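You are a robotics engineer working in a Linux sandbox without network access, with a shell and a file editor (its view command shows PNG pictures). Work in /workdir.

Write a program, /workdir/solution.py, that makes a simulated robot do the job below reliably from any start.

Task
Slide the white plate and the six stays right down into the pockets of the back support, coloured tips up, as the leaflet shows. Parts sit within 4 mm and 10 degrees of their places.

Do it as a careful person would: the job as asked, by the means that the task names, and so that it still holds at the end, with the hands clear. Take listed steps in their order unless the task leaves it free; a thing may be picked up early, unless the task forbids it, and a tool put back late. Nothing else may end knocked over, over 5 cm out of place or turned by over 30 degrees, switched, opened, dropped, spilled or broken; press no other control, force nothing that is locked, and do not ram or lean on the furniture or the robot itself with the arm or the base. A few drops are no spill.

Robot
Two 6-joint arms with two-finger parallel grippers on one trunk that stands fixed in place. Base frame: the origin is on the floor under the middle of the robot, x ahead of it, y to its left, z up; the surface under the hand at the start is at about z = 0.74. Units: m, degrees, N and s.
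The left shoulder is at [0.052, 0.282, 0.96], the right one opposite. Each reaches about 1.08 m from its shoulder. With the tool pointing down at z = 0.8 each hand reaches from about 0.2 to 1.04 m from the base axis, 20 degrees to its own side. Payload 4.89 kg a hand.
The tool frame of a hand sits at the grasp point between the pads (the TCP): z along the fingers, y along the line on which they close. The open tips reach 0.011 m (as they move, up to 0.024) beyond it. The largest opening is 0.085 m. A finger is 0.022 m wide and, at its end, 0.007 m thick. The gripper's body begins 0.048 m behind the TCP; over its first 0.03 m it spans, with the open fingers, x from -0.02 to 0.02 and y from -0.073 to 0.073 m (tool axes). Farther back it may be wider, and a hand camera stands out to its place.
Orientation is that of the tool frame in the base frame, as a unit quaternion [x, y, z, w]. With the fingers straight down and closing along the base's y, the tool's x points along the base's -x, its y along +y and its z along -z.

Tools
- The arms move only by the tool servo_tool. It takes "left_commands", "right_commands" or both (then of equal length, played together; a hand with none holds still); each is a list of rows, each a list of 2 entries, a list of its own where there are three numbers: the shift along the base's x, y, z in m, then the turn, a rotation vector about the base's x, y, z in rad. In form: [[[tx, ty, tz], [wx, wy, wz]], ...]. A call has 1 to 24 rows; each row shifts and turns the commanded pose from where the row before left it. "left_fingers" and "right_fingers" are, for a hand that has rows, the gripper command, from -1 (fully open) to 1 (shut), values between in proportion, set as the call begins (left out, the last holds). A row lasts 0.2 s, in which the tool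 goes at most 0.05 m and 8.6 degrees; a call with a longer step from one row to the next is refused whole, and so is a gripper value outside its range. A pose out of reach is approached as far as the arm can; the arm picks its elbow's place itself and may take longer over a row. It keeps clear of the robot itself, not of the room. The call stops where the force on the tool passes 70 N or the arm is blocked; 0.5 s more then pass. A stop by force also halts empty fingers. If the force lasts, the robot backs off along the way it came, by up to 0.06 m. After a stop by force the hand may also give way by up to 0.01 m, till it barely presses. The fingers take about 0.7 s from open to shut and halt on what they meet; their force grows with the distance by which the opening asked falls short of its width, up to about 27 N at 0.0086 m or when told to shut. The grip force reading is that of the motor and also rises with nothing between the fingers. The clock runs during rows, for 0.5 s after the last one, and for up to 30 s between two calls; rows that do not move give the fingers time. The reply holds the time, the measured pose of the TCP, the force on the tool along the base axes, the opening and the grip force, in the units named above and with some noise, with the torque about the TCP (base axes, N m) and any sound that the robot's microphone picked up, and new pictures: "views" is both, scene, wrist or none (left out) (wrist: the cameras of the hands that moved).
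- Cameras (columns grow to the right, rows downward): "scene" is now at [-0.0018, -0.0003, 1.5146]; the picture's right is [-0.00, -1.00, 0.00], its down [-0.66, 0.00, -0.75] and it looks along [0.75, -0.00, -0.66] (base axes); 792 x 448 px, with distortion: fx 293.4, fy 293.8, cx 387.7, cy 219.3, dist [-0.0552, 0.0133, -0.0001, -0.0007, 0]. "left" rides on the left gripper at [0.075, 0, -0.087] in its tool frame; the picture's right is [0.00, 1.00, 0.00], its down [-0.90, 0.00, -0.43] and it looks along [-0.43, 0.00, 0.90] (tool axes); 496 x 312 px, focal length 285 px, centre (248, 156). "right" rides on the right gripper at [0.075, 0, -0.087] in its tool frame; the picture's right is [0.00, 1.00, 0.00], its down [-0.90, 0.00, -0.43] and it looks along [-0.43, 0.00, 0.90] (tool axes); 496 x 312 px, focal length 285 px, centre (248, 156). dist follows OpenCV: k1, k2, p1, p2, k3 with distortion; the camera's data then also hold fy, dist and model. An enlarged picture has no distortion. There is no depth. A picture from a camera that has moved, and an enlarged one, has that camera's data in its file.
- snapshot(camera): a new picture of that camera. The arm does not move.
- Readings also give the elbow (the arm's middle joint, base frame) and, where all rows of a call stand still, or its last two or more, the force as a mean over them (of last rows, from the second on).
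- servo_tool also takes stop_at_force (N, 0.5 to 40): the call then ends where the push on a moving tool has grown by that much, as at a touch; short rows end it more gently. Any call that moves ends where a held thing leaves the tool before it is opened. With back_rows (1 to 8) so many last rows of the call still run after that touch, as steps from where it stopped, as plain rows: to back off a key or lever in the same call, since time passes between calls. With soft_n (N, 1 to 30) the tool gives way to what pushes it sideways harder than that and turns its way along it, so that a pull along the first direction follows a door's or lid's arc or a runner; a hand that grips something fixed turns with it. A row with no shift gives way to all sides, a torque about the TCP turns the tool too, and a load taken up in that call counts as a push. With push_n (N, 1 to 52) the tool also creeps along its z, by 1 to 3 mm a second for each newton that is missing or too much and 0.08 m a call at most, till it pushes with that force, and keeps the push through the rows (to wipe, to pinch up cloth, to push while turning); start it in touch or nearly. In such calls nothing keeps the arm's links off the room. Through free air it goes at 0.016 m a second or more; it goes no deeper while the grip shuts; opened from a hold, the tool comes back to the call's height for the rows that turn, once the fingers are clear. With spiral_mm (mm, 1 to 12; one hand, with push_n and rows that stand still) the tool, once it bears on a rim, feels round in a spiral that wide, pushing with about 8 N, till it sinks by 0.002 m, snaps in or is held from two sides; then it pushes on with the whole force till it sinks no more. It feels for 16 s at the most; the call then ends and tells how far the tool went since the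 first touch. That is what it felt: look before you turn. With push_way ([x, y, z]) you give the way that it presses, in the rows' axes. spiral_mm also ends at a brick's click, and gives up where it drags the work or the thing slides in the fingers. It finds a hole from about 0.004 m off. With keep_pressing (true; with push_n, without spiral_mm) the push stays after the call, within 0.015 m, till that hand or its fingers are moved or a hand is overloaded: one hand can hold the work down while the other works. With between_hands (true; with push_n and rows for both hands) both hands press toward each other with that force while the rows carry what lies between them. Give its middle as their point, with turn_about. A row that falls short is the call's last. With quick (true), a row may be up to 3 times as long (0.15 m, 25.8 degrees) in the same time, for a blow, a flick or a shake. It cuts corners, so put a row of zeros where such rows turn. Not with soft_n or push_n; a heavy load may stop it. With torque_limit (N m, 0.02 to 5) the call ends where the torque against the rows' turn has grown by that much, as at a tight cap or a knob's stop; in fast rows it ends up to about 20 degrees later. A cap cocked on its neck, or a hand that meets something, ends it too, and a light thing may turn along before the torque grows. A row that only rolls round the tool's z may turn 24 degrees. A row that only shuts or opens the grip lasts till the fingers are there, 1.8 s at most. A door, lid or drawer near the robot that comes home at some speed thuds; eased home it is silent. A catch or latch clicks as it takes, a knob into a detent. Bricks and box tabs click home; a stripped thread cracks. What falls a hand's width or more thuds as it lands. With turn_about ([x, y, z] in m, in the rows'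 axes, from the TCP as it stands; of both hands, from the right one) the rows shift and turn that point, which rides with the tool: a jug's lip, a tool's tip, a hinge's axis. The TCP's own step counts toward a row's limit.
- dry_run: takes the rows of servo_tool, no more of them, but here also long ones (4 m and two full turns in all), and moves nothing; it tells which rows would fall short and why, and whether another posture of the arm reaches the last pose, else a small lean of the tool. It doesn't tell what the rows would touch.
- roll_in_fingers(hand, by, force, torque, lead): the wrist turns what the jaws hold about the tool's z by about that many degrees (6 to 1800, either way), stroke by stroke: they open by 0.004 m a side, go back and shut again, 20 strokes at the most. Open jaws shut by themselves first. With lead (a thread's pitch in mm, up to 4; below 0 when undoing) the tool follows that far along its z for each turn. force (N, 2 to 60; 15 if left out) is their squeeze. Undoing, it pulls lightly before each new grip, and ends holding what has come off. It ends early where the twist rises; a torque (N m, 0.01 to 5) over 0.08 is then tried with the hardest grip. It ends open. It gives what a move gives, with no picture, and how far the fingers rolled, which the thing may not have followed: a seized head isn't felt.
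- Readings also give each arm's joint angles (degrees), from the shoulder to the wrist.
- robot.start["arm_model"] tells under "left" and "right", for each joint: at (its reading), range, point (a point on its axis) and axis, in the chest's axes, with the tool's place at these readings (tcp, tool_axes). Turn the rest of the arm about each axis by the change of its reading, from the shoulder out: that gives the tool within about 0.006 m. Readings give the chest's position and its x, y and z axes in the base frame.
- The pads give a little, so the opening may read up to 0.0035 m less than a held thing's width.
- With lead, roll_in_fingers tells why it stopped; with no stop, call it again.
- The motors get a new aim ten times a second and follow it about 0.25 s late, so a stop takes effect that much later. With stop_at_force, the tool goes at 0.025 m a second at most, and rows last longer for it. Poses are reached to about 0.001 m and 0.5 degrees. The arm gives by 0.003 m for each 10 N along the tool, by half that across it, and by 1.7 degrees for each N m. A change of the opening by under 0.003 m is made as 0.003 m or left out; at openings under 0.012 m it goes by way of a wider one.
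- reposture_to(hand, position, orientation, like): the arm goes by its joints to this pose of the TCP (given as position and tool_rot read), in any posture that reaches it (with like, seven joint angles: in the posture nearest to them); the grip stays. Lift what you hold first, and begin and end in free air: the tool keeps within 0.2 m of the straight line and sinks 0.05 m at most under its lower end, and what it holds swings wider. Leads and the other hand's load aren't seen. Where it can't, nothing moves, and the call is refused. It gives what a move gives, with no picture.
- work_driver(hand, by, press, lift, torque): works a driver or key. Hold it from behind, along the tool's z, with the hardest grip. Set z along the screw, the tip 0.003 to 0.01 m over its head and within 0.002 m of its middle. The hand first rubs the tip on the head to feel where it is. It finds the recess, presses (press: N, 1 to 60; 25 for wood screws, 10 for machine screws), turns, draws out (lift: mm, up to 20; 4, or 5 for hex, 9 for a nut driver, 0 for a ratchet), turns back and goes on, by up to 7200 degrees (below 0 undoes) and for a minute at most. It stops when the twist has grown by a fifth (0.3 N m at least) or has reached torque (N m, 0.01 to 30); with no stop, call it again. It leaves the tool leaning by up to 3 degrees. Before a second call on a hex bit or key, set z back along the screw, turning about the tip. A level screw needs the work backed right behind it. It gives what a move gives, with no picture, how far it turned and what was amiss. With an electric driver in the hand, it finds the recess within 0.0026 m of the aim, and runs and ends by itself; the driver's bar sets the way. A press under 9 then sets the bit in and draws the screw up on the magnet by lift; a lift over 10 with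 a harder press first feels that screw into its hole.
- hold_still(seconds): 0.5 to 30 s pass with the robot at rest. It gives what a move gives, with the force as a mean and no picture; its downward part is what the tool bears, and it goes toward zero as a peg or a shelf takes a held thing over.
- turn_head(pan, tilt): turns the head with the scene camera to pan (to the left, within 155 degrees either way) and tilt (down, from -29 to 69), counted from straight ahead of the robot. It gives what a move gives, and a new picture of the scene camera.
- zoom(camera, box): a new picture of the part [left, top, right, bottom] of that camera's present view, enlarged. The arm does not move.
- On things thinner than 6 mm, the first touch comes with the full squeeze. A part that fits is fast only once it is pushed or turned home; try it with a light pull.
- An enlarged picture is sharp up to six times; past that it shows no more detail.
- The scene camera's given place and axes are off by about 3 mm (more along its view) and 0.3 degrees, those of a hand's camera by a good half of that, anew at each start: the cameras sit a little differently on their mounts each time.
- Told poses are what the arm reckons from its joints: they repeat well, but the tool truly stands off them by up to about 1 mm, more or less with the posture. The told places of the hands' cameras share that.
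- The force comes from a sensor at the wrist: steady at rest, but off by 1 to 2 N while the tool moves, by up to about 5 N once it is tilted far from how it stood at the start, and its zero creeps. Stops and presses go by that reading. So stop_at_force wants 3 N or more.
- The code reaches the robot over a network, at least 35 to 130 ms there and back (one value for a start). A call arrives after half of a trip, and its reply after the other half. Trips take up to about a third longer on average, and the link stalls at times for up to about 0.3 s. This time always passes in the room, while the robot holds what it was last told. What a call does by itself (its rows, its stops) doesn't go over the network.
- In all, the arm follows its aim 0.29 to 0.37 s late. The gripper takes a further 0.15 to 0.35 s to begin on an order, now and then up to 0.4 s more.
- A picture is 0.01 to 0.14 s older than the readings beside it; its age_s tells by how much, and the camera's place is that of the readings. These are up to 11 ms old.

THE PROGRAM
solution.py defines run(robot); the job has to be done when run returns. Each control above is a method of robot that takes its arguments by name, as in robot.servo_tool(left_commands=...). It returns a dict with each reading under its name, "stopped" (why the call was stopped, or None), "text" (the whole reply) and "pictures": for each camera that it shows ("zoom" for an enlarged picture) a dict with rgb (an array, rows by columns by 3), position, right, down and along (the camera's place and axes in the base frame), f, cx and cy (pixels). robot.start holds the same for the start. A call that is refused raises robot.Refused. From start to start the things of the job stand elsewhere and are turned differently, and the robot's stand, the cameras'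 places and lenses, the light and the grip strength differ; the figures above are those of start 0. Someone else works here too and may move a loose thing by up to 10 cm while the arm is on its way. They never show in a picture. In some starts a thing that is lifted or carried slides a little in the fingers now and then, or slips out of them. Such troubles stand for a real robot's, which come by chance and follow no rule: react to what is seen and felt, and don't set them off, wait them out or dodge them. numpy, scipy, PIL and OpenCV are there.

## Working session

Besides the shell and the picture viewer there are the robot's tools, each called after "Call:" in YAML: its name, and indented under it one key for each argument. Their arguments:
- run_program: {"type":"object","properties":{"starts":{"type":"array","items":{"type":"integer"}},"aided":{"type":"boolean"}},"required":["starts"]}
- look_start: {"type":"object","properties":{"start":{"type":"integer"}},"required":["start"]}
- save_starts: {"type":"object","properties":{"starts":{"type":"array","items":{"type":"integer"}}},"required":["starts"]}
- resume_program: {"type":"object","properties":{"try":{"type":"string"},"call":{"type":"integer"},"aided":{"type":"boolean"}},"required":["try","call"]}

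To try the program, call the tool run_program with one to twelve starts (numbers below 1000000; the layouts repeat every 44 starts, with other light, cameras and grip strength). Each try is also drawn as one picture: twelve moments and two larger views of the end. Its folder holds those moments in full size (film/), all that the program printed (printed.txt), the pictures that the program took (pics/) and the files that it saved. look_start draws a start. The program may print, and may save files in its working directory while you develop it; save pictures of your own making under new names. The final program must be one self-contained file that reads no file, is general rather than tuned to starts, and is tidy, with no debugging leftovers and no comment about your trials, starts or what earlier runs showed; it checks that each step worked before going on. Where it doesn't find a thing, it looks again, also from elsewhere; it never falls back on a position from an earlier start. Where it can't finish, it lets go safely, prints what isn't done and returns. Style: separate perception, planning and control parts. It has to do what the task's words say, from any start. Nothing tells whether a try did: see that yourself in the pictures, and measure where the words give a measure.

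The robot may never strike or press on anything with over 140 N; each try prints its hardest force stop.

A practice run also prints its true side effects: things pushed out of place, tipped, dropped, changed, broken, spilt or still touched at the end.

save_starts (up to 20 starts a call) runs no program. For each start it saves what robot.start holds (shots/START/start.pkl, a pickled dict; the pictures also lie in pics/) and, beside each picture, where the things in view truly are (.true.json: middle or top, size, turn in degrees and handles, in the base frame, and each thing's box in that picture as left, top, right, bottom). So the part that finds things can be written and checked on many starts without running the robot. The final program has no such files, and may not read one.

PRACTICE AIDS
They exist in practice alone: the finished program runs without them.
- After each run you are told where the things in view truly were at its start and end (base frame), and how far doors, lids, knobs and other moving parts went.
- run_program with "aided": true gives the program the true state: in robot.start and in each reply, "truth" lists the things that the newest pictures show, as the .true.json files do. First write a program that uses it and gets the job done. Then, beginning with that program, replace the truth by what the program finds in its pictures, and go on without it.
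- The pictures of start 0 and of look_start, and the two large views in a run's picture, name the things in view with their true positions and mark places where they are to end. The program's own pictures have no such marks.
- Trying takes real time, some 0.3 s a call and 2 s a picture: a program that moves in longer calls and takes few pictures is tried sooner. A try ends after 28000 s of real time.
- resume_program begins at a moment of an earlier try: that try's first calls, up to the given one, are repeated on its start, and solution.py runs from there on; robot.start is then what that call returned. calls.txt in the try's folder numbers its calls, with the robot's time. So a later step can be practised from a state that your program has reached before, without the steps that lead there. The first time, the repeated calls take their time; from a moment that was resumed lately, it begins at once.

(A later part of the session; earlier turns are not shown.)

```bash
cd /workdir && cat src/p1_core.py src/p2_find.py
```

```text
# ======================================================================================
# Perception: cameras and edge fitting
# ======================================================================================

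class View:
    """A picture together with the camera that took it, which sits `offset` ahead of its told place."""

    def __init__(self, picture, offset=0.0):
        self.rgb = np.asarray(picture["rgb"], np.float32)
        self.height, self.width = self.rgb.shape[:2]
        axes = np.array([picture["right"], picture["down"], picture["along"]], float)
        self.axes = Rotation.from_matrix(axes).as_matrix()
        self.told = Pose(np.array(picture["position"], float), self.axes.T)
        self.origin = self.told.at + offset * self.axes[2]
        self.focal = np.array([picture["f"], picture.get("fy", picture["f"])], float)
        self.centre = np.array([picture["cx"], picture["cy"]], float)
        self.radial = np.array(picture.get("dist", [0, 0]), float)[:2]

    def depth(self, points):
        return (points - self.origin) @ self.axes[2]

    def project(self, points):
        local = (np.asarray(points) - self.origin) @ self.axes.T
        flat = local[..., :2] / np.maximum(local[..., 2:], 1e-3)
        return flat * self._stretch(flat) * self.focal + self.centre

    def ray(self, pixels):
        seen = (np.asarray(pixels, float) - self.centre) / self.focal
        flat = seen
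        for _ in range(5):
            flat = seen / self._stretch(flat)
        return unit(np.concatenate([flat, np.ones_like(flat[..., :1])], -1) @ self.axes)

    def on_level(self, pixels, z):
        """Where the rays through the pixels meet the level plane at height z."""
        rays = self.ray(pixels)
        return self.origin + rays * (z - self.origin[2]) / np.minimum(rays[..., 2:], -1e-3)

    def holds(self, pixels, margin=1.0):
        return np.all((pixels > margin) & (pixels < [self.width - margin, self.height - margin]), -1)

    def sample(self, pixels, image=None):
        """Values of the picture (or of an image of its size) at an array of pixel places."""
        image = self.rgb if image is None else image
        flat = np.asarray(pixels, np.float32).reshape(-1, 2) - 0.5
        grid = np.resize(flat, (len(flat) // 1024 + 1, 1024, 2))
        values = cv2.remap(image, grid, None, cv2.INTER_LINEAR, borderMode=cv2.BORDER_REPLICATE)
        return values.reshape((-1,) + image.shape[2:])[:len(flat)].reshape(pixels.shape[:-1] + image.shape[2:])

    def _stretch(self, flat):
        r2 = np.minimum((flat ** 2).sum(-1, keepdims=True), 4.0)
        return 1 + self.radial[0] * r2 + self.radial[1] * r2 ** 2


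class Edges(NamedTuple):
    """Short straight pieces of a model's edges."""
    middle: np.ndarray
    half: np.ndarray      # from the middle to one end
    toward: np.ndarray    # across the edge, to the side where `mix` grows
    mix: np.ndarray       # weights of red, green and blue; zeros: any change of colour

    def placed(self, pose):
        return Edges(pose.apply(self.middle), self.half @ pose.axes.T, self.toward @ pose.axes.T, self.mix)

    def widened(self, margin):
        return self._replace(middle=self.middle - margin * self.toward)

    def only(self, keep):
        return Edges(*(field[keep] for field in self))

    @staticmethod
    def of(rows):
        return Edges(*(np.array(column, float) for column in zip(*rows)))

    @staticmethod
    def join(groups):
        return Edges(*(np.concatenate(fields, axis=-2) for fields in zip(*groups)))


def edge_frames(view, edges):
    """Middles, half lengths and unit normals of the edges in the picture."""
    middle = view.project(edges.middle)
    half = (view.project(edges.middle + edges.half) - view.project(edges.middle - edges.half)) / 2
    normal = unit(half[:, ::-1] * [-1, 1])
    side = ((view.project(edges.middle + MM * edges.toward) - middle) * normal).sum(1)
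    return middle, half, normal * np.where(side < 0, -1, 1)[:, None]


def edge_response(view, edges, offsets):
    """How sharply the colour changes at the given pixel offsets across each edge."""
    middle, half, normal = edge_frames(view, edges)
    along = np.linspace(-1, 1, 11)
    pixels = (middle[:, None, None] + offsets[None, :, None, None] * normal[:, None, None]
              + along[None, None, :, None] * half[:, None, None])
    step = offsets[1] - offsets[0]
    slope = gaussian_filter1d(view.sample(pixels).mean(2), 1 / step, axis=1, order=1, mode="nearest") / step
    signed = np.einsum("nsc,nc->ns", slope, edges.mix)
    response = np.where(edges.mix.any(1)[:, None], signed, np.linalg.norm(slope, axis=2) / np.sqrt(3))
    return response * view.holds(pixels).all(2), middle, normal


def find_edges(view, edges, reach):
    """Looks across each edge, `reach` metres either way; gives its pixel, normal and a found flag."""
    reach_px = np.maximum(reach * view.focal[0] / view.depth(edges.middle), 1.5)
    count = int(2 * (reach_px.max() + 4))
    offsets = np.arange(-count, count + 1) / 2
    response, middle, normal = edge_response(view, edges, offsets)
    before, here, after = response[:, :-2], response[:, 1:-1], response[:, 2:]
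    distance = np.abs(offsets[1:-1]) / reach_px[:, None]
    peaks = (here > before) & (here >= after) & (here > 1.0) & (distance < 1) & (before != 0) & (after != 0)
    merit = np.where(peaks, np.sqrt(np.abs(here)) * np.exp(-distance ** 2), 0)
    best = np.arange(len(merit)), merit.argmax(1)
    bend = np.minimum(before[best] - 2 * here[best] + after[best], -1e-6)
    offset = offsets[1:-1][best[1]] + 0.25 * np.clip((before[best] - after[best]) / bend, -1, 1)
    return middle + offset[:, None] * normal, normal, peaks.any(1)


def fit_edges(views, model, spread, reaches):
    """Fits model(changes, view) -> Edges to the views, with `spread` as each change's prior.

    Gives the changes and, for each view, which edges lie on an edge of the picture."""
    spread = np.asarray(spread, float)
    changes = np.zeros(len(spread))
    for reach in reaches:
        seen = [find_edges(view, model(changes, view), reach) for view in views]
        found = np.concatenate([flags for _, _, flags in seen])
        size = np.concatenate([view.depth(model(changes, view).middle) / view.focal[0] for view in views])
        noise = np.hypot(0.3 * size, 0.06 * MM)

        def misfit(trial):
            return size * np.concatenate([((view.project(model(trial, view).middle) - pixel) * normal).sum(1)
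                                          for view, (pixel, normal, _) in zip(views, seen)])

        base = misfit(changes)
        slopes = np.array([misfit(changes + 0.01 * step) - base for step in np.diag(spread)]).T / 0.01
        move = np.zeros(len(spread))
        for scale in np.geomspace(reach / 2, reach / 8, 6):
            weight = found / noise ** 2 / (1 + ((base + slopes @ move) / np.maximum(scale, 2 * noise)) ** 2) ** 2
            normal_matrix = slopes.T @ (slopes * weight[:, None]) + np.eye(len(spread))
            move = np.linalg.solve(normal_matrix, -slopes.T @ (weight * base) - changes / spread)
        changes = changes + move * spread
    agree = found & (np.abs(misfit(changes)) < np.maximum(4 * noise, 0.5 * MM))
    return changes, np.split(agree, np.cumsum([len(flags) for _, _, flags in seen])[:-1])


def edge_merit(change, mix):
    """From -1 to 1, how well the changes of colour across edges suit them."""
    response = np.where(mix.any(-1), (change * mix).sum(-1), np.linalg.norm(change, axis=-1) / np.sqrt(3))
    return response / (np.abs(response) + 15)


def best_placement(view, edges, pose, grid, blur):
    """Of the pose nudged by each row of the grid, the one whose edges show best in the picture."""
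    grid = np.asarray(grid, float)
    shown = edges.placed(pose)
    blur_px = max(0.7, blur * view.focal[0] / np.median(view.depth(shown.middle)))
    image = cv2.GaussianBlur(view.rgb, (0, 0), blur_px)
    across = 1.3 * blur_px * edge_frames(view, shown)[2]
    scores = []
    for rows in np.array_split(grid, len(grid) // 4000 + 1):
        turns = Rotation.from_rotvec(rows[:, 3:]).as_matrix()
        pixels = view.project(pose.apply(edges.middle @ turns.transpose(0, 2, 1) + rows[:, None, :3]))
        change = view.sample(pixels + across, image) - view.sample(pixels - across, image)
        scores.append((edge_merit(change, edges.mix) * view.holds(pixels)).mean(1))
    return pose.nudged(grid[np.concatenate(scores).argmax()])


def pose_grid(x=(0, 1), y=(0, 1), z=(0, 1), roll=(0, 1), pitch=(0, 1), yaw=(0, 1)):
    """All combinations of nudges; each is given as (range either way, step)."""
    axes = [np.linspace(-span, span, 2 * round(span / step) + 1) for span, step in (x, y, z, roll, pitch, yaw)]
    return np.stack(np.meshgrid(*axes), -1).reshape(-1, 6)


# ======================================================================================
# Perception: the support, the racks and the parts
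# ======================================================================================

QUARTERS = np.array([-0.75, -0.25, 0.25, 0.75])
ANY_CHANGE, BRIGHTER, BLUER = (0, 0, 0), (0, 0, 1), (-1, 0, 1)
CAP_MIX = {"white": ANY_CHANGE, "red": (1, -1, 0), "yellow": (0.2, 0.8, -1), "green": (-1, 1, 0)}
HUES = {"red": (-14, 13, 0.45), "yellow": (42, 62, 0.55), "green": (105, 170, 0.3),
        "wood": (20, 41, 0.2), "blue": (205, 255, 0.38)}     # hue from, hue to, least saturation


def colour_masks(view):
    """Masks of the named colours, judged against the picture's own white."""
    smooth = cv2.GaussianBlur(view.rgb, (0, 0), 0.8)
    pixels = smooth.reshape(-1, 3)[::7]
    pale = pixels.min(1)
    white = np.median(pixels[pale >= np.percentile(pale, 75)], axis=0)
    hue, saturation, value = cv2.split(cv2.cvtColor((smooth / white).astype(np.float32), cv2.COLOR_RGB2HSV))
    hue = (hue + 60) % 360 - 60
    return {name: ((hue > low) & (hue < high) & (saturation > least) & (value > 0.07)).astype(np.float32)
            for name, (low, high, least) in HUES.items()}


def blobs(view, mask, z):
    """The mask's patches as (place at height z, area in square metres, pixel)."""
    _, _, stats, centres = cv2.connectedComponentsWithStats(mask.astype(np.uint8))
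    places = view.on_level(centres[1:] + 0.5, z)
    areas = stats[1:, cv2.CC_STAT_AREA] * (view.depth(places) / view.focal[0]) ** 2
    return [(place, area, pixel + 0.5) for place, area, pixel in zip(places, areas, centres[1:])
            if 0.2 < place[0] < 1.25 and abs(place[1]) < 0.8]


def rounded_outline(eye, centre, half, radius, axis, places, half_length, mix, sides=(-1, 1)):
    """Pieces of the outline edges along one axis of a rounded box, as seen from an eye or a stack of eyes."""
    along = np.eye(3)[axis]
    middle = point = centre + np.repeat(places, np.shape(sides)[-1])[:, None] * along
    side = np.tile(sides, len(places))[..., None]
    for _ in range(2):
        outward = side * unit(np.cross(along, point - eye[..., None, :]))
        point = middle + np.sign(outward) * (np.array(half) - radius) + radius * outward
    return Edges(*np.broadcast_arrays(point, half_length * along, -outward, np.array(mix, float)))


def cap_edges(kind, eye, sides=True):
    half, mix = (CAP_HALF_THICKNESS, kind.half_width, CAP_HEIGHT / 2), CAP_MIX[kind.colour]
    span = kind.half_width - 3 * MM
    groups = [rounded_outline(eye, kind.cap, half, 3 * MM, 1, span * QUARTERS, span / 4, mix)]
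    if sides:
        groups.append(rounded_outline(eye, kind.cap, half, 3 * MM, 2, np.array([-4.5, 0, 4.5]) * MM, 2 * MM, mix))
    return Edges.join(groups)


def ridge_edges(kind):
    """Where an upright cap's shaded near face rounds off into its lit top."""
    span = kind.half_width - 3 * MM
    return Edges.of([((-3.7 * MM, y, -1.8 * MM), span / 4 * Y, UP, (0.3, 0.4, 0.3)) for y in span * QUARTERS])


def blade_edges(kind, eye, depths, mix=ANY_CHANGE):
    """The blade's two long edges, at these distances below the part's top."""
    half = (BLADE_HALF_THICKNESS, kind.half_width - MM, kind.length / 2)
    return rounded_outline(eye, kind.tip / 2, half, 0.7 * MM, 2, kind.length / 2 - np.asarray(depths), 2 * MM, mix)


def tip_edges(kind, eye, mix):
    half = (BLADE_HALF_THICKNESS, kind.half_width - MM, kind.length / 2)
    span = kind.half_width - 4.5 * MM
    return rounded_outline(eye, kind.tip / 2, half, 0.7 * MM, 1, span * QUARTERS, span / 4, mix, -np.sign(eye[..., :1]))


def mouth_edges(kind, filled):
    """A pocket's black binding and, unless a part fills it, the rim of its opening."""
    inner, rim, rows = kind.half_width - 0.17 * MM, -0.23 * MM, []
    for side in (-1, 1):
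        for y in side * np.arange(4.2 * MM, inner - 3 * MM, 8 * MM):
            rows += [((-4.72 * MM, y, 0), 3 * MM * Y, X, BLUER), ((-5.15 * MM, y, -7.06 * MM), 3 * MM * Y, -UP, BLUER)]
            if not filled:
                rows += [((way * 2.83 * MM, y, rim), 3 * MM * Y, way * X, BRIGHTER) for way in (-1, 1)]
        for x in (-1.2 * MM, 1.2 * MM):
            rows.append(((x, side * (inner + 2.84 * MM), rim), 1.2 * MM * X, -side * Y, BRIGHTER))
            if not filled:
                rows.append(((x, side * inner, rim), 1.2 * MM * X, side * Y, BRIGHTER))
    return Edges.of(rows)


def support_edges(support, eye, filled, held=None):
    """The edges of the pockets that face the eye, less those behind a held (kind, pose)."""
    local, here = support.inverse().apply(eye), ORIGIN
    facing = [step for step in STEPS if unit(step.mouth(here).inverse().apply(local))[0] < -0.08]
    edges = Edges.join([mouth_edges(step.kind, step in filled).placed(step.mouth(here)) for step in facing])
    if held is None:
        return edges
    kind, to_part = held[0], held[1].inverse()
    start, points = to_part.apply(eye), (to_part @ support).apply(edges.middle)
    crossing = start + (points - start) * ((start[0] + BLADE_HALF_THICKNESS) / (start[0] - points[:, :1]))
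    hidden = (np.abs(crossing[:, 1]) < kind.half_width + 0.2 * MM) & (crossing[:, 2] > -kind.length - 2 * MM)
    return edges.only(~hidden)


def base_plate_edges():
    """The near part of the dark base plate's outline and the white label, for a first search."""
    top, darker = TABLE_Z + 0.012 - MOUTH_Z, (-1, 0, 0)
    rows = []
    for side in (-1, 1):
        rows += [((0.012, side * y, top - 0.012), 0.01 * Y, X, darker) for y in np.linspace(0.06, 0.155, 6)]
        rows += [((x, side * 0.165, top), 0.005 * X, -side * Y, darker) for x in np.linspace(0.02, 0.09, 6)]
        rows += [((-0.005, y, -0.1385 + side * 0.006), 0.004 * Y, -side * UP, (1, 0, 0)) for y in (-0.012, 0, 0.012)]
        rows += [((-0.005, side * 0.02, z), 0.002 * UP, -side * Y, (1, 0, 0)) for z in (-0.141, -0.136)]
    return Edges.of(rows)


def spot_support(view):
    """A rough pose of the support from its blue belt and its base plate, or None."""
    belt = cv2.morphologyEx(colour_masks(view)["blue"], cv2.MORPH_CLOSE, np.ones((7, 7)))
    patches = [(area, place) for place, area, _ in blobs(view, belt, MOUTH_Z - 0.09)
               if 0.01 < area < 0.06 and place[0] < 1.0 and abs(place[1]) < 0.45]
    if not patches:
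        return None
    place = max(patches, key=lambda patch: patch[0])[1]
    guess = Pose.level([place[0] - 0.015, place[1], MOUTH_Z])
    grid = pose_grid(x=(0.04, 0.004), y=(0.04, 0.004), yaw=(30 * DEG, 1.5 * DEG))
    return best_placement(view, base_plate_edges(), guess, grid, 3 * MM)


def measure_support(view, guess, filled, search):
    """The support's pose from its pockets, looked for `search` metres around the guess, or None."""
    edges = support_edges(guess, view.origin, filled)
    grid = pose_grid(x=(search, 1.2 * MM), y=(search, 1.2 * MM), z=(4 * MM, 4 * MM), yaw=(2.1 * DEG, 0.7 * DEG))
    guess = best_placement(view, edges, guess, grid, 0.9 * MM)
    spread = [3 * MM, 3 * MM, 3 * MM, 0.05 * DEG, 0.05 * DEG, 1 * DEG]
    changes, (agree,) = fit_edges([view], lambda trial, _: edges.placed(guess.nudged(trial)), spread,
                                  [1.6 * MM, 1.0 * MM, 0.6 * MM, 0.6 * MM])
    log("support", changes[:3] / MM, changes[3:] / DEG, agree.sum(), len(agree))
    return Pose.level(guess.nudged(changes).at, guess.nudged(changes).yaw) if agree.mean() > 0.65 else None


def find_rack(view, side, standing, support):
    """The pose of this side's rack, from the caps that stand in it and its wood, or None."""
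    masks = colour_masks(view)
    stays = [step for step in standing if step.side == side and step.kind is not PLATE]
    here = Pose.level([0, 0, RACK_Z])
    caps = [step.in_rack(here).apply(step.kind.cap) for step in stays]
    length, width = RACK_HALF_LENGTH[side] - 4 * MM, RACK_HALF_WIDTH - 4 * MM
    rim = [(x, y) for x in np.linspace(-length, length, 9) for y in (-width, width)]
    rim += [(x, y) for x in (-length, length) for y in (-width / 2, width / 2)]
    block = np.array([(x, y, z) for x, y in rim for z in (RACK_Z, TABLE_Z + 0.012)])
    wood = cv2.GaussianBlur(masks["wood"], (0, 0), 1.0)
    yaws = np.arange(-180, 180, 1.5) * DEG
    turns = Rotation.from_rotvec(yaws[:, None] * UP).as_matrix()
    seen = [[place for place, area, _ in blobs(view, masks[step.kind.colour], cap[2])
             if 0.7e-4 < area < 8e-4 and SIGN[side] * (place[1] - support.at[1]) > 0]
            for step, cap in zip(stays, caps)]
    best, best_score = None, 0.0
    for cap, places in zip(caps, seen):
        for place in places:
            origins = place - turns @ cap
            pixels = view.project(block @ turns.transpose(0, 2, 1) + origins[:, None])
            cover = (view.sample(pixels, wood) * view.holds(pixels)).mean(1)
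            score = cover + 0.03 * np.cos(yaws)
            for other, others in zip(caps, seen):
                if others:
                    miss = np.linalg.norm((turns @ other + origins)[:, None] - np.array(others), axis=2).min(1)
                    score += 0.2 * np.exp(-(miss / 0.008) ** 2)
            pick = np.argmax(score * (cover > 0.55))
            if cover[pick] > 0.55 and score[pick] > best_score:
                best, best_score = Pose.level(origins[pick] + RACK_Z * UP, yaws[pick]), score[pick]
    log("rack", side, best_score, None if best is None else (best.at, best.yaw / DEG))
    return best


def has_colour(view, kind, part):
    """Whether the cap of the part at this pose shows the colour of its kind."""
    patch = np.array([kind.cap + [0, y, z] for y in (-0.004, 0, 0.004) for z in (-0.003, 0.003)])
    red, green, blue = np.median(view.sample(view.project(part.apply(patch))), axis=0)
    return {"white": min(red, green, blue) > 0.62 * max(red, green, blue) > 30,
            "red": red > 1.6 * max(green, blue),
            "yellow": min(red, green) > 1.8 * blue and green > 0.66 * red,
            "green": green > 1.15 * red and green > 1.1 * blue}[kind.colour]


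def at_height(view, pose, z):
    """The pose slid along its line of sight to a known height, which is surer than its seen size."""
    return Pose(view.on_level(view.project(pose.at), z), pose.axes)


def measure_cap(view, kind, guess, search):
    """The pose of a part from a close view of its cap and the top of its blade, or None."""
    eye = guess.inverse().apply(view.origin)
    edges = Edges.join([cap_edges(kind, eye), blade_edges(kind, eye, CAP_HEIGHT + np.linspace(0.008, 0.06, 6))])
    grid = pose_grid(x=(search, MM), y=(search, MM), yaw=(4 * DEG, 4 * DEG))
    marks = Edges.join([edges, ridge_edges(kind)]) if is_upright(guess) else edges
    guess = best_placement(view, marks, guess, grid, 0.7 * MM)
    spread = [4 * MM, 3 * MM, 4 * MM, 0.4 * DEG, 0.3 * DEG, 4 * DEG]
    changes, (agree,) = fit_edges([view], lambda trial, _: edges.placed(guess.nudged(trial)), spread,
                                  [1.5 * MM, 1.0 * MM, 0.6 * MM])
    part = guess.nudged(changes)
    log("upright", part.at, Rotation.from_matrix(part.axes).as_euler("xyz", degrees=True), agree.mean(), has_colour(view, kind, part))
    return part if agree.mean() > 0.55 and has_colour(view, kind, part) else None


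def measure_held(views, kind, guess, search):
    """The pose of the part in the fingers from close views of its tip, its cap and all of it, or None.

    It may have slid along its length or swung between the pads since the guess was made."""
    centre = Pose.level(kind.cap)

    def outline(pose):
        eye = pose.inverse().apply(views[0].origin)
        depths = kind.length - 0.006 - (kind.length - 0.055) * np.linspace(0, 1, 12) ** 1.7
        cap = cap_edges(kind, eye, sides=False)
        if kind is PLATE:       # white against any background: only the seam with the blade is sure
            cap = cap.only(cap.middle[:, 2] < kind.cap[2])
        groups = tip_edges(kind, eye, (1, 0, 0)), cap, blade_edges(kind, eye, depths)
        return [edges.placed(centre.inverse()) for edges in groups]

    middle = guess @ centre
    if search:
        tip, cap, blade = outline(guess)
        grid = pose_grid(y=(2 * MM, MM), z=(16 * MM, MM), roll=(DEG, DEG / 3), pitch=(search, DEG / 4))
        middle = best_placement(views[-1], Edges.join([tip, tip, tip, cap, blade]), middle, grid, 0.6 * MM)
    tip, cap, blade = outline(middle @ centre.inverse())
    spread = [0.05 * MM, 2 * MM, 3 * MM, 1 * DEG, 1.5 * DEG, 1 * DEG, 0.3 * MM]
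    changes, agree = fit_edges(
        views, lambda trial, _: Edges.join([tip, cap, blade.widened(trial[6])]).placed(middle.nudged(trial)),
        spread, [2.5 * MM, 1.5 * MM, 0.8 * MM, 0.5 * MM])
    tips, caps = len(tip.middle), len(cap.middle)
    shares = agree[0][:tips].mean(), agree[1][tips:tips + caps].mean(), agree[2][tips + caps:].mean()
    log("held", changes[:3] / MM, changes[3:6] / DEG, changes[6] / MM, np.array(shares))
    seen = min(shares[0], shares[2]) >= 0.5 and (kind is PLATE or shares[1] >= 0.5)
    return middle.nudged(changes) @ centre.inverse() if seen else None


def measure_mouth(view, support, filled, held, search):
    """The support's pose, shifted on its level to suit a close view of the pocket under a held part, or None."""
    edges = support_edges(support, view.origin, filled, held)
    edges = edges.only(view.holds(view.project(support.apply(edges.middle)), 25))
    grid = pose_grid(x=(search, 0.4 * MM), y=(search, 0.4 * MM))
    support = best_placement(view, edges, support, grid, 0.35 * MM)
    spread = [2 * MM, 2 * MM, 0.05 * MM, 0.02 * DEG, 0.02 * DEG, 0.2 * DEG]
    changes, (agree,) = fit_edges([view], lambda trial, _: edges.placed(support.nudged(trial)), spread,
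                                  [0.8 * MM, 0.5 * MM])
    log("mouth", changes[:3] / MM, changes[3:] / DEG, agree.sum(), len(agree))
    return support.nudged(changes) if agree.sum() >= max(6, 0.5 * len(agree)) else None
```

```bash
cd /workdir && cat src/p2_lost.py src/p3_plan.py
```

```text
# ======================================================================================
# Perception: a part that has slipped out of the fingers
#
# Pictures from before and after the fall tell roughly where it lies; close views from
# above then give its pose. A crowd is a Pose of stacked arrays, with frames in mid-part.
# ======================================================================================

class Changes:
    """What differs between two sets of pictures that were taken from nearly the same places."""

    def __init__(self, before, after):
        self.views, self.masks, near = after, [], np.ones((2, 2), np.uint8)
        for old, new in zip(before, after):
            pixels = np.stack(np.meshgrid(np.arange(new.width), np.arange(new.height)), -1) + 0.5
            was = cv2.GaussianBlur(old.sample(old.project(new.on_level(pixels, TABLE_Z))), (0, 0), 0.8)
            now = cv2.GaussianBlur(new.rgb, (0, 0), 0.8)
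            now *= np.median((was + 1) / (now + 1), axis=(0, 1))
            excess = np.maximum(now - cv2.dilate(was, near), cv2.erode(was, near) - now).max(2)
            self.masks.append(cv2.GaussianBlur(np.clip(excess / 8 - 0.8, 0, 1), (0, 0), 1.5))

    def at(self, points):
        """From 0 to 1, how surely something has come or gone at these points; one view may be blocked."""
        pixels = [view.project(points) for view in self.views]
        values = [view.sample(at, mask) * view.holds(at) for view, mask, at in zip(self.views, self.masks, pixels)]
        return np.sort(np.stack(values, -1)) @ [0.3, 0.5, 0.2]

    def explain(self, kind, part):
        """Wipes out the changes that a part at this pose accounts for."""
        corners = kind.tip / 2 + np.array(list(product((-1, 1), repeat=3))) * (kind.half_size + 5 * MM)
        for view, mask in zip(self.views, self.masks):
            cv2.fillConvexPoly(mask, cv2.convexHull(view.project(part.apply(corners)).astype(np.int32)), 0)

    def height_in_pocket(self, mouth):
        """How far something new stands out of a pocket's mouth."""
        heights = np.arange(0.008, 0.2, 0.004)
        count = np.argmin(np.append(self.at(mouth.at + heights[:, None] * UP) > 0.35, False))
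        return heights[count - 1] if count else 0.0


def crowd_points(crowd, points):
    return points @ crowd.axes.transpose(0, 2, 1) + crowd.at[:, None]


def scattered(crowd, spread, count):
    """The crowd, filled up to `count` with copies shifted along and turned about their own axes."""
    picks = np.resize(np.arange(len(crowd.at)), count)
    noise = RANDOM.normal(size=(count, 6)) * RANDOM.uniform(size=(count, 1)) * spread
    noise[:len(crowd.at)] = 0
    axes = crowd.axes[picks]
    return Pose(crowd.at[picks] + (axes @ noise[:, :3, None])[..., 0], axes @ turn(noise[:, 3:]))


def fittest(crowd, scores, count):
    picks = np.argsort(-scores)[:count]
    return Pose(crowd.at[picks], crowd.axes[picks])


def member(kind, crowd, index):
    return Pose(crowd.at[index], crowd.axes[index]) @ Pose.level(-kind.tip / 2)


def sinking(kind, crowd):
    """How far each part of the crowd reaches below the table's top; below 0 if it is off the table."""
    return TABLE_Z - crowd.at[:, 2] + np.abs(crowd.axes[:, 2]) @ (kind.half_size - 2 * MM)


def spot_lost(changes, kind, least):
    """A rough pose of a part that would account for the changes, either end up, or None."""
    grid = np.mgrid[0.3:1.1:0.006, -0.62:0.62:0.006, TABLE_Z + 0.004:MOUTH_Z + 0.03:0.008].reshape(3, -1).T
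    values = changes.at(grid)
    likely = grid[values > 0.6 * values.max()]
    if len(likely) < 2:
        return None
    body = np.array([(0, y, z) for y in (-0.8, 0, 0.8) for z in np.linspace(-0.95, 0.95, 12)]) * kind.half_size

    def score(crowd):
        sunk = sinking(kind, crowd)
        return changes.at(crowd_points(crowd, body)).mean(1) - np.maximum(30 * sunk, -sunk)

    ends = RANDOM.choice(likely, (2, 8000))
    along = unit(ends[0] - ends[1] + MM * RANDOM.normal(size=ends[0].shape))
    across = unit(np.cross(along, UP + RANDOM.normal(size=along.shape) / 2))
    crowd = Pose(ends.mean(0), np.stack([np.cross(across, along), across, along], -1))
    for scale in np.geomspace(1, 0.15, 8):
        spread = scale * np.array([10 * MM, 10 * MM, 25 * MM, 10 * DEG, 10 * DEG, 60 * DEG])
        crowd = scattered(fittest(crowd, score(crowd), 60), spread, 1500)
    scores = score(crowd)
    log("spot", scores.max(), crowd.at[scores.argmax()], crowd.axes[scores.argmax()][:, 2], len(likely))
    return member(kind, crowd, scores.argmax()) if scores.max() > least else None


def part_edges(kind, eye):
    """A whole part's outline, in its own frame."""
    mix = BRIGHTER if kind is PLATE else ANY_CHANGE
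    depths = np.linspace(CAP_HEIGHT + 0.008, kind.length - 0.008, 10)
    return Edges.join([cap_edges(kind, eye), tip_edges(kind, eye, mix), blade_edges(kind, eye, depths, mix)])


def outline_scores(views, kind, crowd, blur):
    """From 0 to 1, how well the outline of each part of the crowd shows in the views."""
    total = 0.0
    for view in views:
        edges = part_edges(kind, ((view.origin - crowd.at)[:, None] @ crowd.axes)[:, 0] + kind.tip / 2)
        image = cv2.GaussianBlur(view.rgb, (0, 0), max(0.7, blur * view.focal[0] / np.median(view.depth(crowd.at))))
        inner, outer = (view.project(crowd_points(crowd, edges.middle - kind.tip / 2 + way * blur * edges.toward))
                        for way in (1.3, -1.3))
        total += (edge_merit(view.sample(inner, image) - view.sample(outer, image), edges.mix) * view.holds(inner)).mean(1)
    return total / len(views) - 30 * np.maximum(sinking(kind, crowd), 0)


def best_outline(views, kind, crowd):
    """Breeds the crowd toward the outline in the views; gives the best one's score and pose."""
    for blur in np.geomspace(3.5 * MM, 0.6 * MM, 10):
        crowd = fittest(crowd, outline_scores(views, kind, crowd, blur), 50)
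        crowd = scattered(crowd, blur * np.array([1.5, 1.5, 2, 15, 15, 250]), 1000)
    scores = outline_scores(views, kind, crowd, blur)
    return scores.max(), member(kind, crowd, scores.argmax())


def measure_loose(views, kind, rough):
    """The pose of a part near a rough one, with its cap at either end, or None."""
    results = []
    for half_turns in (0, 1):
        middle = rough @ Pose(kind.tip / 2, turn(half_turns * np.pi * X))
        spread = [10 * MM, 10 * MM, 15 * MM, 6 * DEG, 6 * DEG, 90 * DEG]
        results.append(best_outline(views, kind, scattered(Pose(middle.at[None], middle.axes[None]), spread, 5000)))
    cap = max(results, key=itemgetter(0))[1].apply(kind.cap)
    axes = Rotation.from_quat(RANDOM.normal(size=(12000, 4))).as_matrix()       # any direction from that cap
    results.append(best_outline(views, kind, Pose(cap + axes @ (kind.tip / 2 - kind.cap), axes)))
    score, part = max(results, key=itemgetter(0))
    coloured = [has_colour(view, kind, part) for view in views]
    log("loose", np.array([r[0] for r in results]), part.at, part.axes[:, 2], part.axes[:, 1], np.array(coloured) * 1)
    return part if score > 0.47 and any(coloured) else None


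def likely_places(changes, kind, slot):
    """Rough poses at which to look for a lost part: plain changes, its own slot, then faint changes."""
    for least in (0.3, 0.12):
        for _ in range(2):
            rough = spot_lost(changes, kind, least)
            if rough is None:
                break
            yield rough
            changes.explain(kind, rough)
        yield slot


# ======================================================================================
# Planning: tool poses, and whether an arm reaches them without touching anything
#
# A part is held by the two edges of its cap with the tool leaning forward, so that the
# hand's camera sees the whole blade and the pocket under its tip. A grip is the tool's
# pose in the frame of the part.
# ======================================================================================

TOOL_DOWN = np.diag([-1.0, 1.0, -1.0])
CAMERA_AT = np.array([0.075, 0, -0.087])
FULL_GAP = 0.085
FINGER_REACH = 0.024            # from the TCP to the tips of nearly shut fingers
FINGER_HALF_WIDTH = 0.011
GRIP_DEPTH = 0.010              # from the TCP to the middle of a held cap
STAND_OFF = 0.075               # from where a part is looked at before it is taken
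CARRY_Z = MOUTH_Z + 0.04        # a carried tip clears everything at this height
CRUISE_Z = 1.07                 # and an empty hand at this one
RELEASE_HEIGHT = 0.016          # above its seat, a part's cap is as low as the fingers can follow
LEANS = np.array([16, 19, 22]) * DEG
STEEPEST_LEAN = 24 * DEG


class Kinematics:
    """One arm's joints, for telling which poses it reaches without stretching out."""
    JOINTS = [0, 1, 3, 4, 5, 6]

    def __init__(self, start, side):
        model = start["arm_model"][side]
        chest = Pose(np.array(start["chest position"]), np.array(start["chest axes"]).T)
        self.home = np.radians(model["at"])[self.JOINTS]
        self.limits = np.radians(model["range"])[self.JOINTS] + np.array([10, -10]) * DEG
        self.points = chest.apply(model["point"])[self.JOINTS]
        self.axes = unit(np.array(model["axis"])[self.JOINTS] @ chest.axes.T)
        self.tool = chest @ Pose(np.array(model["tcp"]), np.array(model["tool_axes"]).T)

    def forward(self, angles):
        """The tool's pose, and each joint's point and axis."""
        link, points, axes = ORIGIN, [], []
        for point, axis, matrix in zip(self.points, self.axes, turn(self.axes * (angles - self.home)[:, None])):
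            points.append(link.apply(point))
            axes.append(link.axes @ axis)
            link = link @ Pose(point - matrix @ point, matrix)
        return link @ self.tool, np.array(points), np.array(axes)

    def solve(self, goal, angles):
        """Joint angles near the given ones that put the tool at the goal, or None."""
        for _ in range(60):
            tool, points, axes = self.forward(angles)
            miss = np.r_[goal.at - tool.at, 0.3 * turn_between(tool, goal)]
            if np.linalg.norm(miss) < 0.5 * MM:
                return angles
            slopes = np.vstack([np.cross(axes, tool.at - points).T, 0.3 * axes.T])
            change = slopes.T @ np.linalg.solve(slopes @ slopes.T + 1e-4 * np.eye(6), miss)
            angles = np.clip(angles + change * min(1, 0.4 / np.abs(change).max()), *self.limits.T)
        return None

    def reaches(self, *poses):
        """Whether the arm can go through these poses, one after the other."""
        angles = self.home
        for pose in (*between(self.tool, poses[0], 4), *poses[1:]):
            angles = self.solve(pose, angles)
            if angles is None:
                return False
        return True


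class Obstacles:
    """The table, the support, the racks and the other parts, while one step is under way."""
    FORM_CENTRE, FORM_RADII, FORM_TOP = np.array([0.106, 0, 0]), np.array([0.103, 0.145]), MOUTH_Z + 0.006

    def __init__(self, support, racks, step):
        self.form = support @ Pose.level(self.FORM_CENTRE)
        self.boxes = [(self.form.shifted((TABLE_Z - MOUTH_Z) * UP), (0.094, 0.165, 0.013))]
        self.boxes += [(rack.shifted((TABLE_Z - RACK_Z) * UP), (RACK_HALF_LENGTH[side], RACK_HALF_WIDTH, RACK_Z - TABLE_Z))
                       for side, rack in racks.items()]
        for other in STEPS:
            middle, size = Pose.level(other.kind.tip / 2), other.kind.half_size
            top = other.seated(support) if other in step.earlier else other.mouth(support)
            self.boxes.append((top @ middle, size + [MM, 2 * MM, 0]))
            if other in step.later and other.side in racks:
                self.boxes.append((other.in_rack(racks[other.side]) @ middle, size))

    def clear(self, poses, balls, margin):
        """Whether the balls (x, y, z, radius), carried to each pose, stay `margin` beside everything or above it."""
        points = np.array([pose.apply(balls[:, :3]) for pose in poses])
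        flat = self.form.inverse().apply(points)[..., :2] / (self.FORM_RADII + margin)
        beside = (np.linalg.norm(flat, axis=-1) - 1) / np.linalg.norm(unit(flat) / self.FORM_RADII, axis=-1)
        gaps = [points[..., 2] - TABLE_Z, np.maximum(beside, points[..., 2] - self.FORM_TOP)]
        for pose, half in self.boxes:
            outside = np.abs(pose.inverse().apply(points)) - half - [margin, margin, 0]
            gaps.append(np.linalg.norm(np.maximum(outside, 0), axis=-1))
        return (np.min(gaps, axis=0) > balls[:, 3] + 0.5 * MM).all()


def finger_reach(gap):
    """From the TCP to the finger tips, which swing on arcs."""
    return FINGER_REACH - 0.057 * (1 - np.sqrt(1 - (gap / 0.114 - 0.103) ** 2))


def hand_balls(*gaps):
    """Balls (x, y, z, radius) that fill the wrist, the camera and the fingers at these openings."""
    balls = [(*CAMERA_AT, 0.04), (0, 0, -0.11, 0.042), (0, 0, -0.16, 0.05), (0, 0, -0.21, 0.06), (0, 0, -0.27, 0.06)]
    for gap, side in product(gaps, (-1, 1)):
        tip = finger_reach(gap)
        for x in (-1, 0, 1):
            balls += [(x * FINGER_HALF_WIDTH, side * (gap / 2 + y), tip, 0) for y in (0, 0.007)]
            balls += [(x * 0.0075, side * (gap / 2 + 0.004), tip - z, 0.004) for z in np.arange(0.005, 0.04, 0.007)]
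        balls += [(0, side * (gap / 2 + 0.012), tip - 0.042, 0.013), (0, side * (0.02 + 0.38 * gap), -0.045, 0.02),
                  (0, side * 0.05, -0.07, 0.02), (0, side * 0.02, -0.068, 0.02)]
    return np.array(balls)


def part_balls(kind):
    return np.array([(0, y * kind.half_width, -z, 0.005) for y in (-1, 0, 1) for z in np.linspace(0, kind.length, 20)])


def between(first, last, count):
    """Evenly spaced poses from after the first up to the last; the wrist never winds past a half turn."""
    shift, swing = last.at - first.at, (last.yaw - first.yaw) * UP
    tilt = turn_between(first, Pose(last.at, turn(-swing) @ last.axes))
    return [Pose(first.at + share * shift, turn(share * swing) @ turn(share * tilt) @ first.axes)
            for share in np.arange(1, count + 1) / count]


def tool_pose(at, yaw=0.0, lean=0.0):
    return Pose(np.array(at, float), turn(yaw * UP) @ turn(-lean * Y) @ TOOL_DOWN)


def parked(side):
    """Where a hand waits, clear of the work and of the head's view, with the table in its own."""
    return tool_pose([0.45, SIGN[side] * 0.36, 1.27])


def backed_off(tool, distance):
    return tool.shifted(-distance * tool.axes[:, 2])


def approach(tool):
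    """Tool poses from cruising height down to a little before a grip, and on to it."""
    ready = backed_off(tool, STAND_OFF)
    above = ready.shifted(max(0.02, CRUISE_Z - ready.at[2]) * UP)
    return [above, *between(above, ready, 6), *between(ready, tool, 4)]


def with_tip_at(kind, tip, yaw, tilt=0.0):
    """The pose of a part by its lower end; `tilt` brings its cap toward the tool's side."""
    return Pose(np.array(tip, float), turn(yaw * UP) @ turn(-tilt * Y)) @ Pose.level(-kind.tip)


def over_mouth(kind, mouth, height, before=0.0):
    """The pose of an upright part with its tip over a pocket's mouth, or a little before it."""
    return with_tip_at(kind, mouth.apply([-before, 0, height]), mouth.yaw)


def carry_route(step, support):
    """Poses of a part on its way round the front of the support to just before its pocket."""
    mouth = step.mouth(support)
    corner = support.apply([-0.03, SIGN[step.side] * 0.19, CARRY_Z - MOUTH_Z])
    return [with_tip_at(step.kind, corner, mouth.yaw), over_mouth(step.kind, mouth, 0.035, before=0.03)]


def lying(cap, yaw):
    """The pose of a part that lies flat on the table with its cap toward `yaw`."""
    return Pose(np.array([*cap[:2], TABLE_Z + CAP_HALF_THICKNESS]), turn(yaw * UP) @ turn(90 * DEG * Y))


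def laid_out(side, support):
    """How a part lies on the free table so that this side's hand can come at its cap from low down."""
    return lying([support.at[0] - 0.175, SIGN[side] * 0.14], SIGN[side] * 70 * DEG)


def ready_to_take(part, goal):
    """The part's pose if its cap is raised, or if it lies flat about as `goal` does; else None."""
    if part.axes[2, 2] > 0.5:
        return part
    flat = lying(part.at, np.arctan2(part.axes[1, 2], part.axes[0, 2]))
    near = np.linalg.norm(part.at - goal.at) < 0.05 and part.axes[:, 2] @ goal.axes[:, 2] > np.cos(15 * DEG)
    return flat if near and abs(part.axes[2, 0]) > np.cos(40 * DEG) else None


def lookouts(kinematics, point):
    """Three tool poses from which the hand's camera looks down on a point."""
    height = CRUISE_Z + 0.085
    for back in np.arange(0, 0.5, 0.05):
        poses = [tool_pose([point[0] - before, point[1] + aside, height],
                           lean=np.arctan2(before, height - point[2]) - 17 * DEG) @ Pose.level(-CAMERA_AT)
                 for before, aside in ((back + 0.05, 0.09), (back + 0.05, -0.09), (back + 0.17, 0))]
        if kinematics.reaches(*poses):
            return poses
    return []


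class Take(NamedTuple):
    """How a part is taken by its cap and stood upright at carrying height."""
    part: Pose
    grip: Pose
    opening: float
    tilt: float


def cap_grips(kind):
    """Grips on the middle of the pads, then on their leading corners for a cap that has something behind it."""
    grips = [backed_off(tool_pose(kind.cap, lean=lean), GRIP_DEPTH) for lean in LEANS]
    corner = Pose.level([FINGER_HALF_WIDTH, 0, -finger_reach(2 * kind.half_width)])
    return grips + [tool_pose([x * MM, 0, -0.018], lean=STEEPEST_LEAN) @ corner for x in (3.0, 1.5, 0.0, -1.5)]


def lift_route(kind, part, tilt):
    """Poses of a part as it is drawn free, and upright at carrying height."""
    free = part.shifted((RACK_Z - FOOT_Z + 0.012) * unit(UP + part.axes[:, 2]))
    return free, with_tip_at(kind, [*part.apply(kind.tip - 0.005 * X)[:2], CARRY_Z], part.yaw, tilt)


def plan_take(kinematics, obstacles, kind, part):
    """The first way of taking a part by its cap for which there is room and reach, or None."""
    width = 2 * kind.half_width
    faces = sorted([part, part @ Pose.level([0, 0, 0], np.pi)], key=lambda pose: abs(pose.yaw))
    for margin, part, grip, spare in product((2 * MM, 0), faces, cap_grips(kind), (0.026, 0.012)):
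        way_in = approach(part @ grip)
        if abs(part.yaw) < 130 * DEG and obstacles.clear(way_in, hand_balls(width, width + spare), margin):
            for tilt in np.array([2, 12, 22, 32]) * DEG:
                free, high = (pose @ grip for pose in lift_route(kind, part, tilt))
                if kinematics.reaches(*way_in[::2], free, *between(free, high, 3)):
                    return Take(part, grip, width + spare, tilt)
    return None


class Relay(NamedTuple):
    """How a fallen part is picked up from above and laid flat elsewhere."""
    tool: Pose
    width: float
    opening: float
    route: list


def overhead_grips(kind, part):
    """Ways to grip across a lying part, the surest first: the part's frame turned face up, a grip, its width."""
    if is_upright(part):
        return
    level = part @ Pose.level([0, 0, 0], np.arctan2(-part.axes[2, 1], -part.axes[2, 0]))
    roll = np.arctan2(part.axes[:, 0] @ level.axes[:, 1], part.axes[:, 0] @ level.axes[:, 0])
    quarters = round(roll / (90 * DEG))
    width = 2 * (CAP_HALF_THICKNESS if quarters % 2 else kind.half_width)
    frames = [level @ Pose.level([0, 0, 0], share * (roll - quarters * 90 * DEG)) for share in (1, 0)]
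    places = [CAP_HEIGHT / 2] + sorted(np.arange(0.03, kind.length, 0.015), key=lambda place: abs(place - kind.length / 2))
    for place, tilt, frame, spin in product(places, np.array([0, 15, -15, 30, -30]) * DEG, frames, (0, np.pi)):
        tips = tool_pose(-place * UP, lean=90 * DEG + tilt) @ Pose.level([0, 0, 0], spin)
        yield frame, backed_off(tips, finger_reach(width)), width


def plan_relay(kinematics, obstacles, kind, part, goal):
    """The first way of moving a fallen part to the lying pose `goal` for which there is room and reach, or None."""
    for (margin, spare), (frame, grip, width) in product(((4 * MM, 0.02), (1.5 * MM, 0.008)), overhead_grips(kind, part)):
        hand = hand_balls(width, width + spare)
        depths = np.arange(0.01, -0.0005, -0.001)
        if abs((frame @ grip).yaw) > 130 * DEG or not obstacles.clear(approach(frame @ grip), hand, margin):
            continue
        grip = next(grip.shifted(depth * X) for depth in depths
                    if obstacles.clear([frame @ grip.shifted(depth * X)], hand, margin))
        tool, down = frame @ grip, goal @ grip
        if width < 2 * kind.half_width:     # held by its faces, it is let go on the slant and falls flat
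            down = (goal @ Pose.level([0, 0, 0], 45 * DEG) @ grip).shifted(0.018 * UP)
        load = part_balls(kind)
        load[:, :3] = grip.inverse().apply(load[:, :3])
        for height in (0.03, 0.08, 0.16, 0.28):
            route = [tool.shifted(height * UP), down.shifted((tool.at[2] + height - down.at[2]) * UP), down]
            path = [route[0], *between(route[0], route[1], 20)]
            if obstacles.clear(path, np.vstack([hand, load]), margin) and kinematics.reaches(*approach(tool)[::2], *path[::4], down):
                return Relay(tool, width, width + spare, route)
    return None
```

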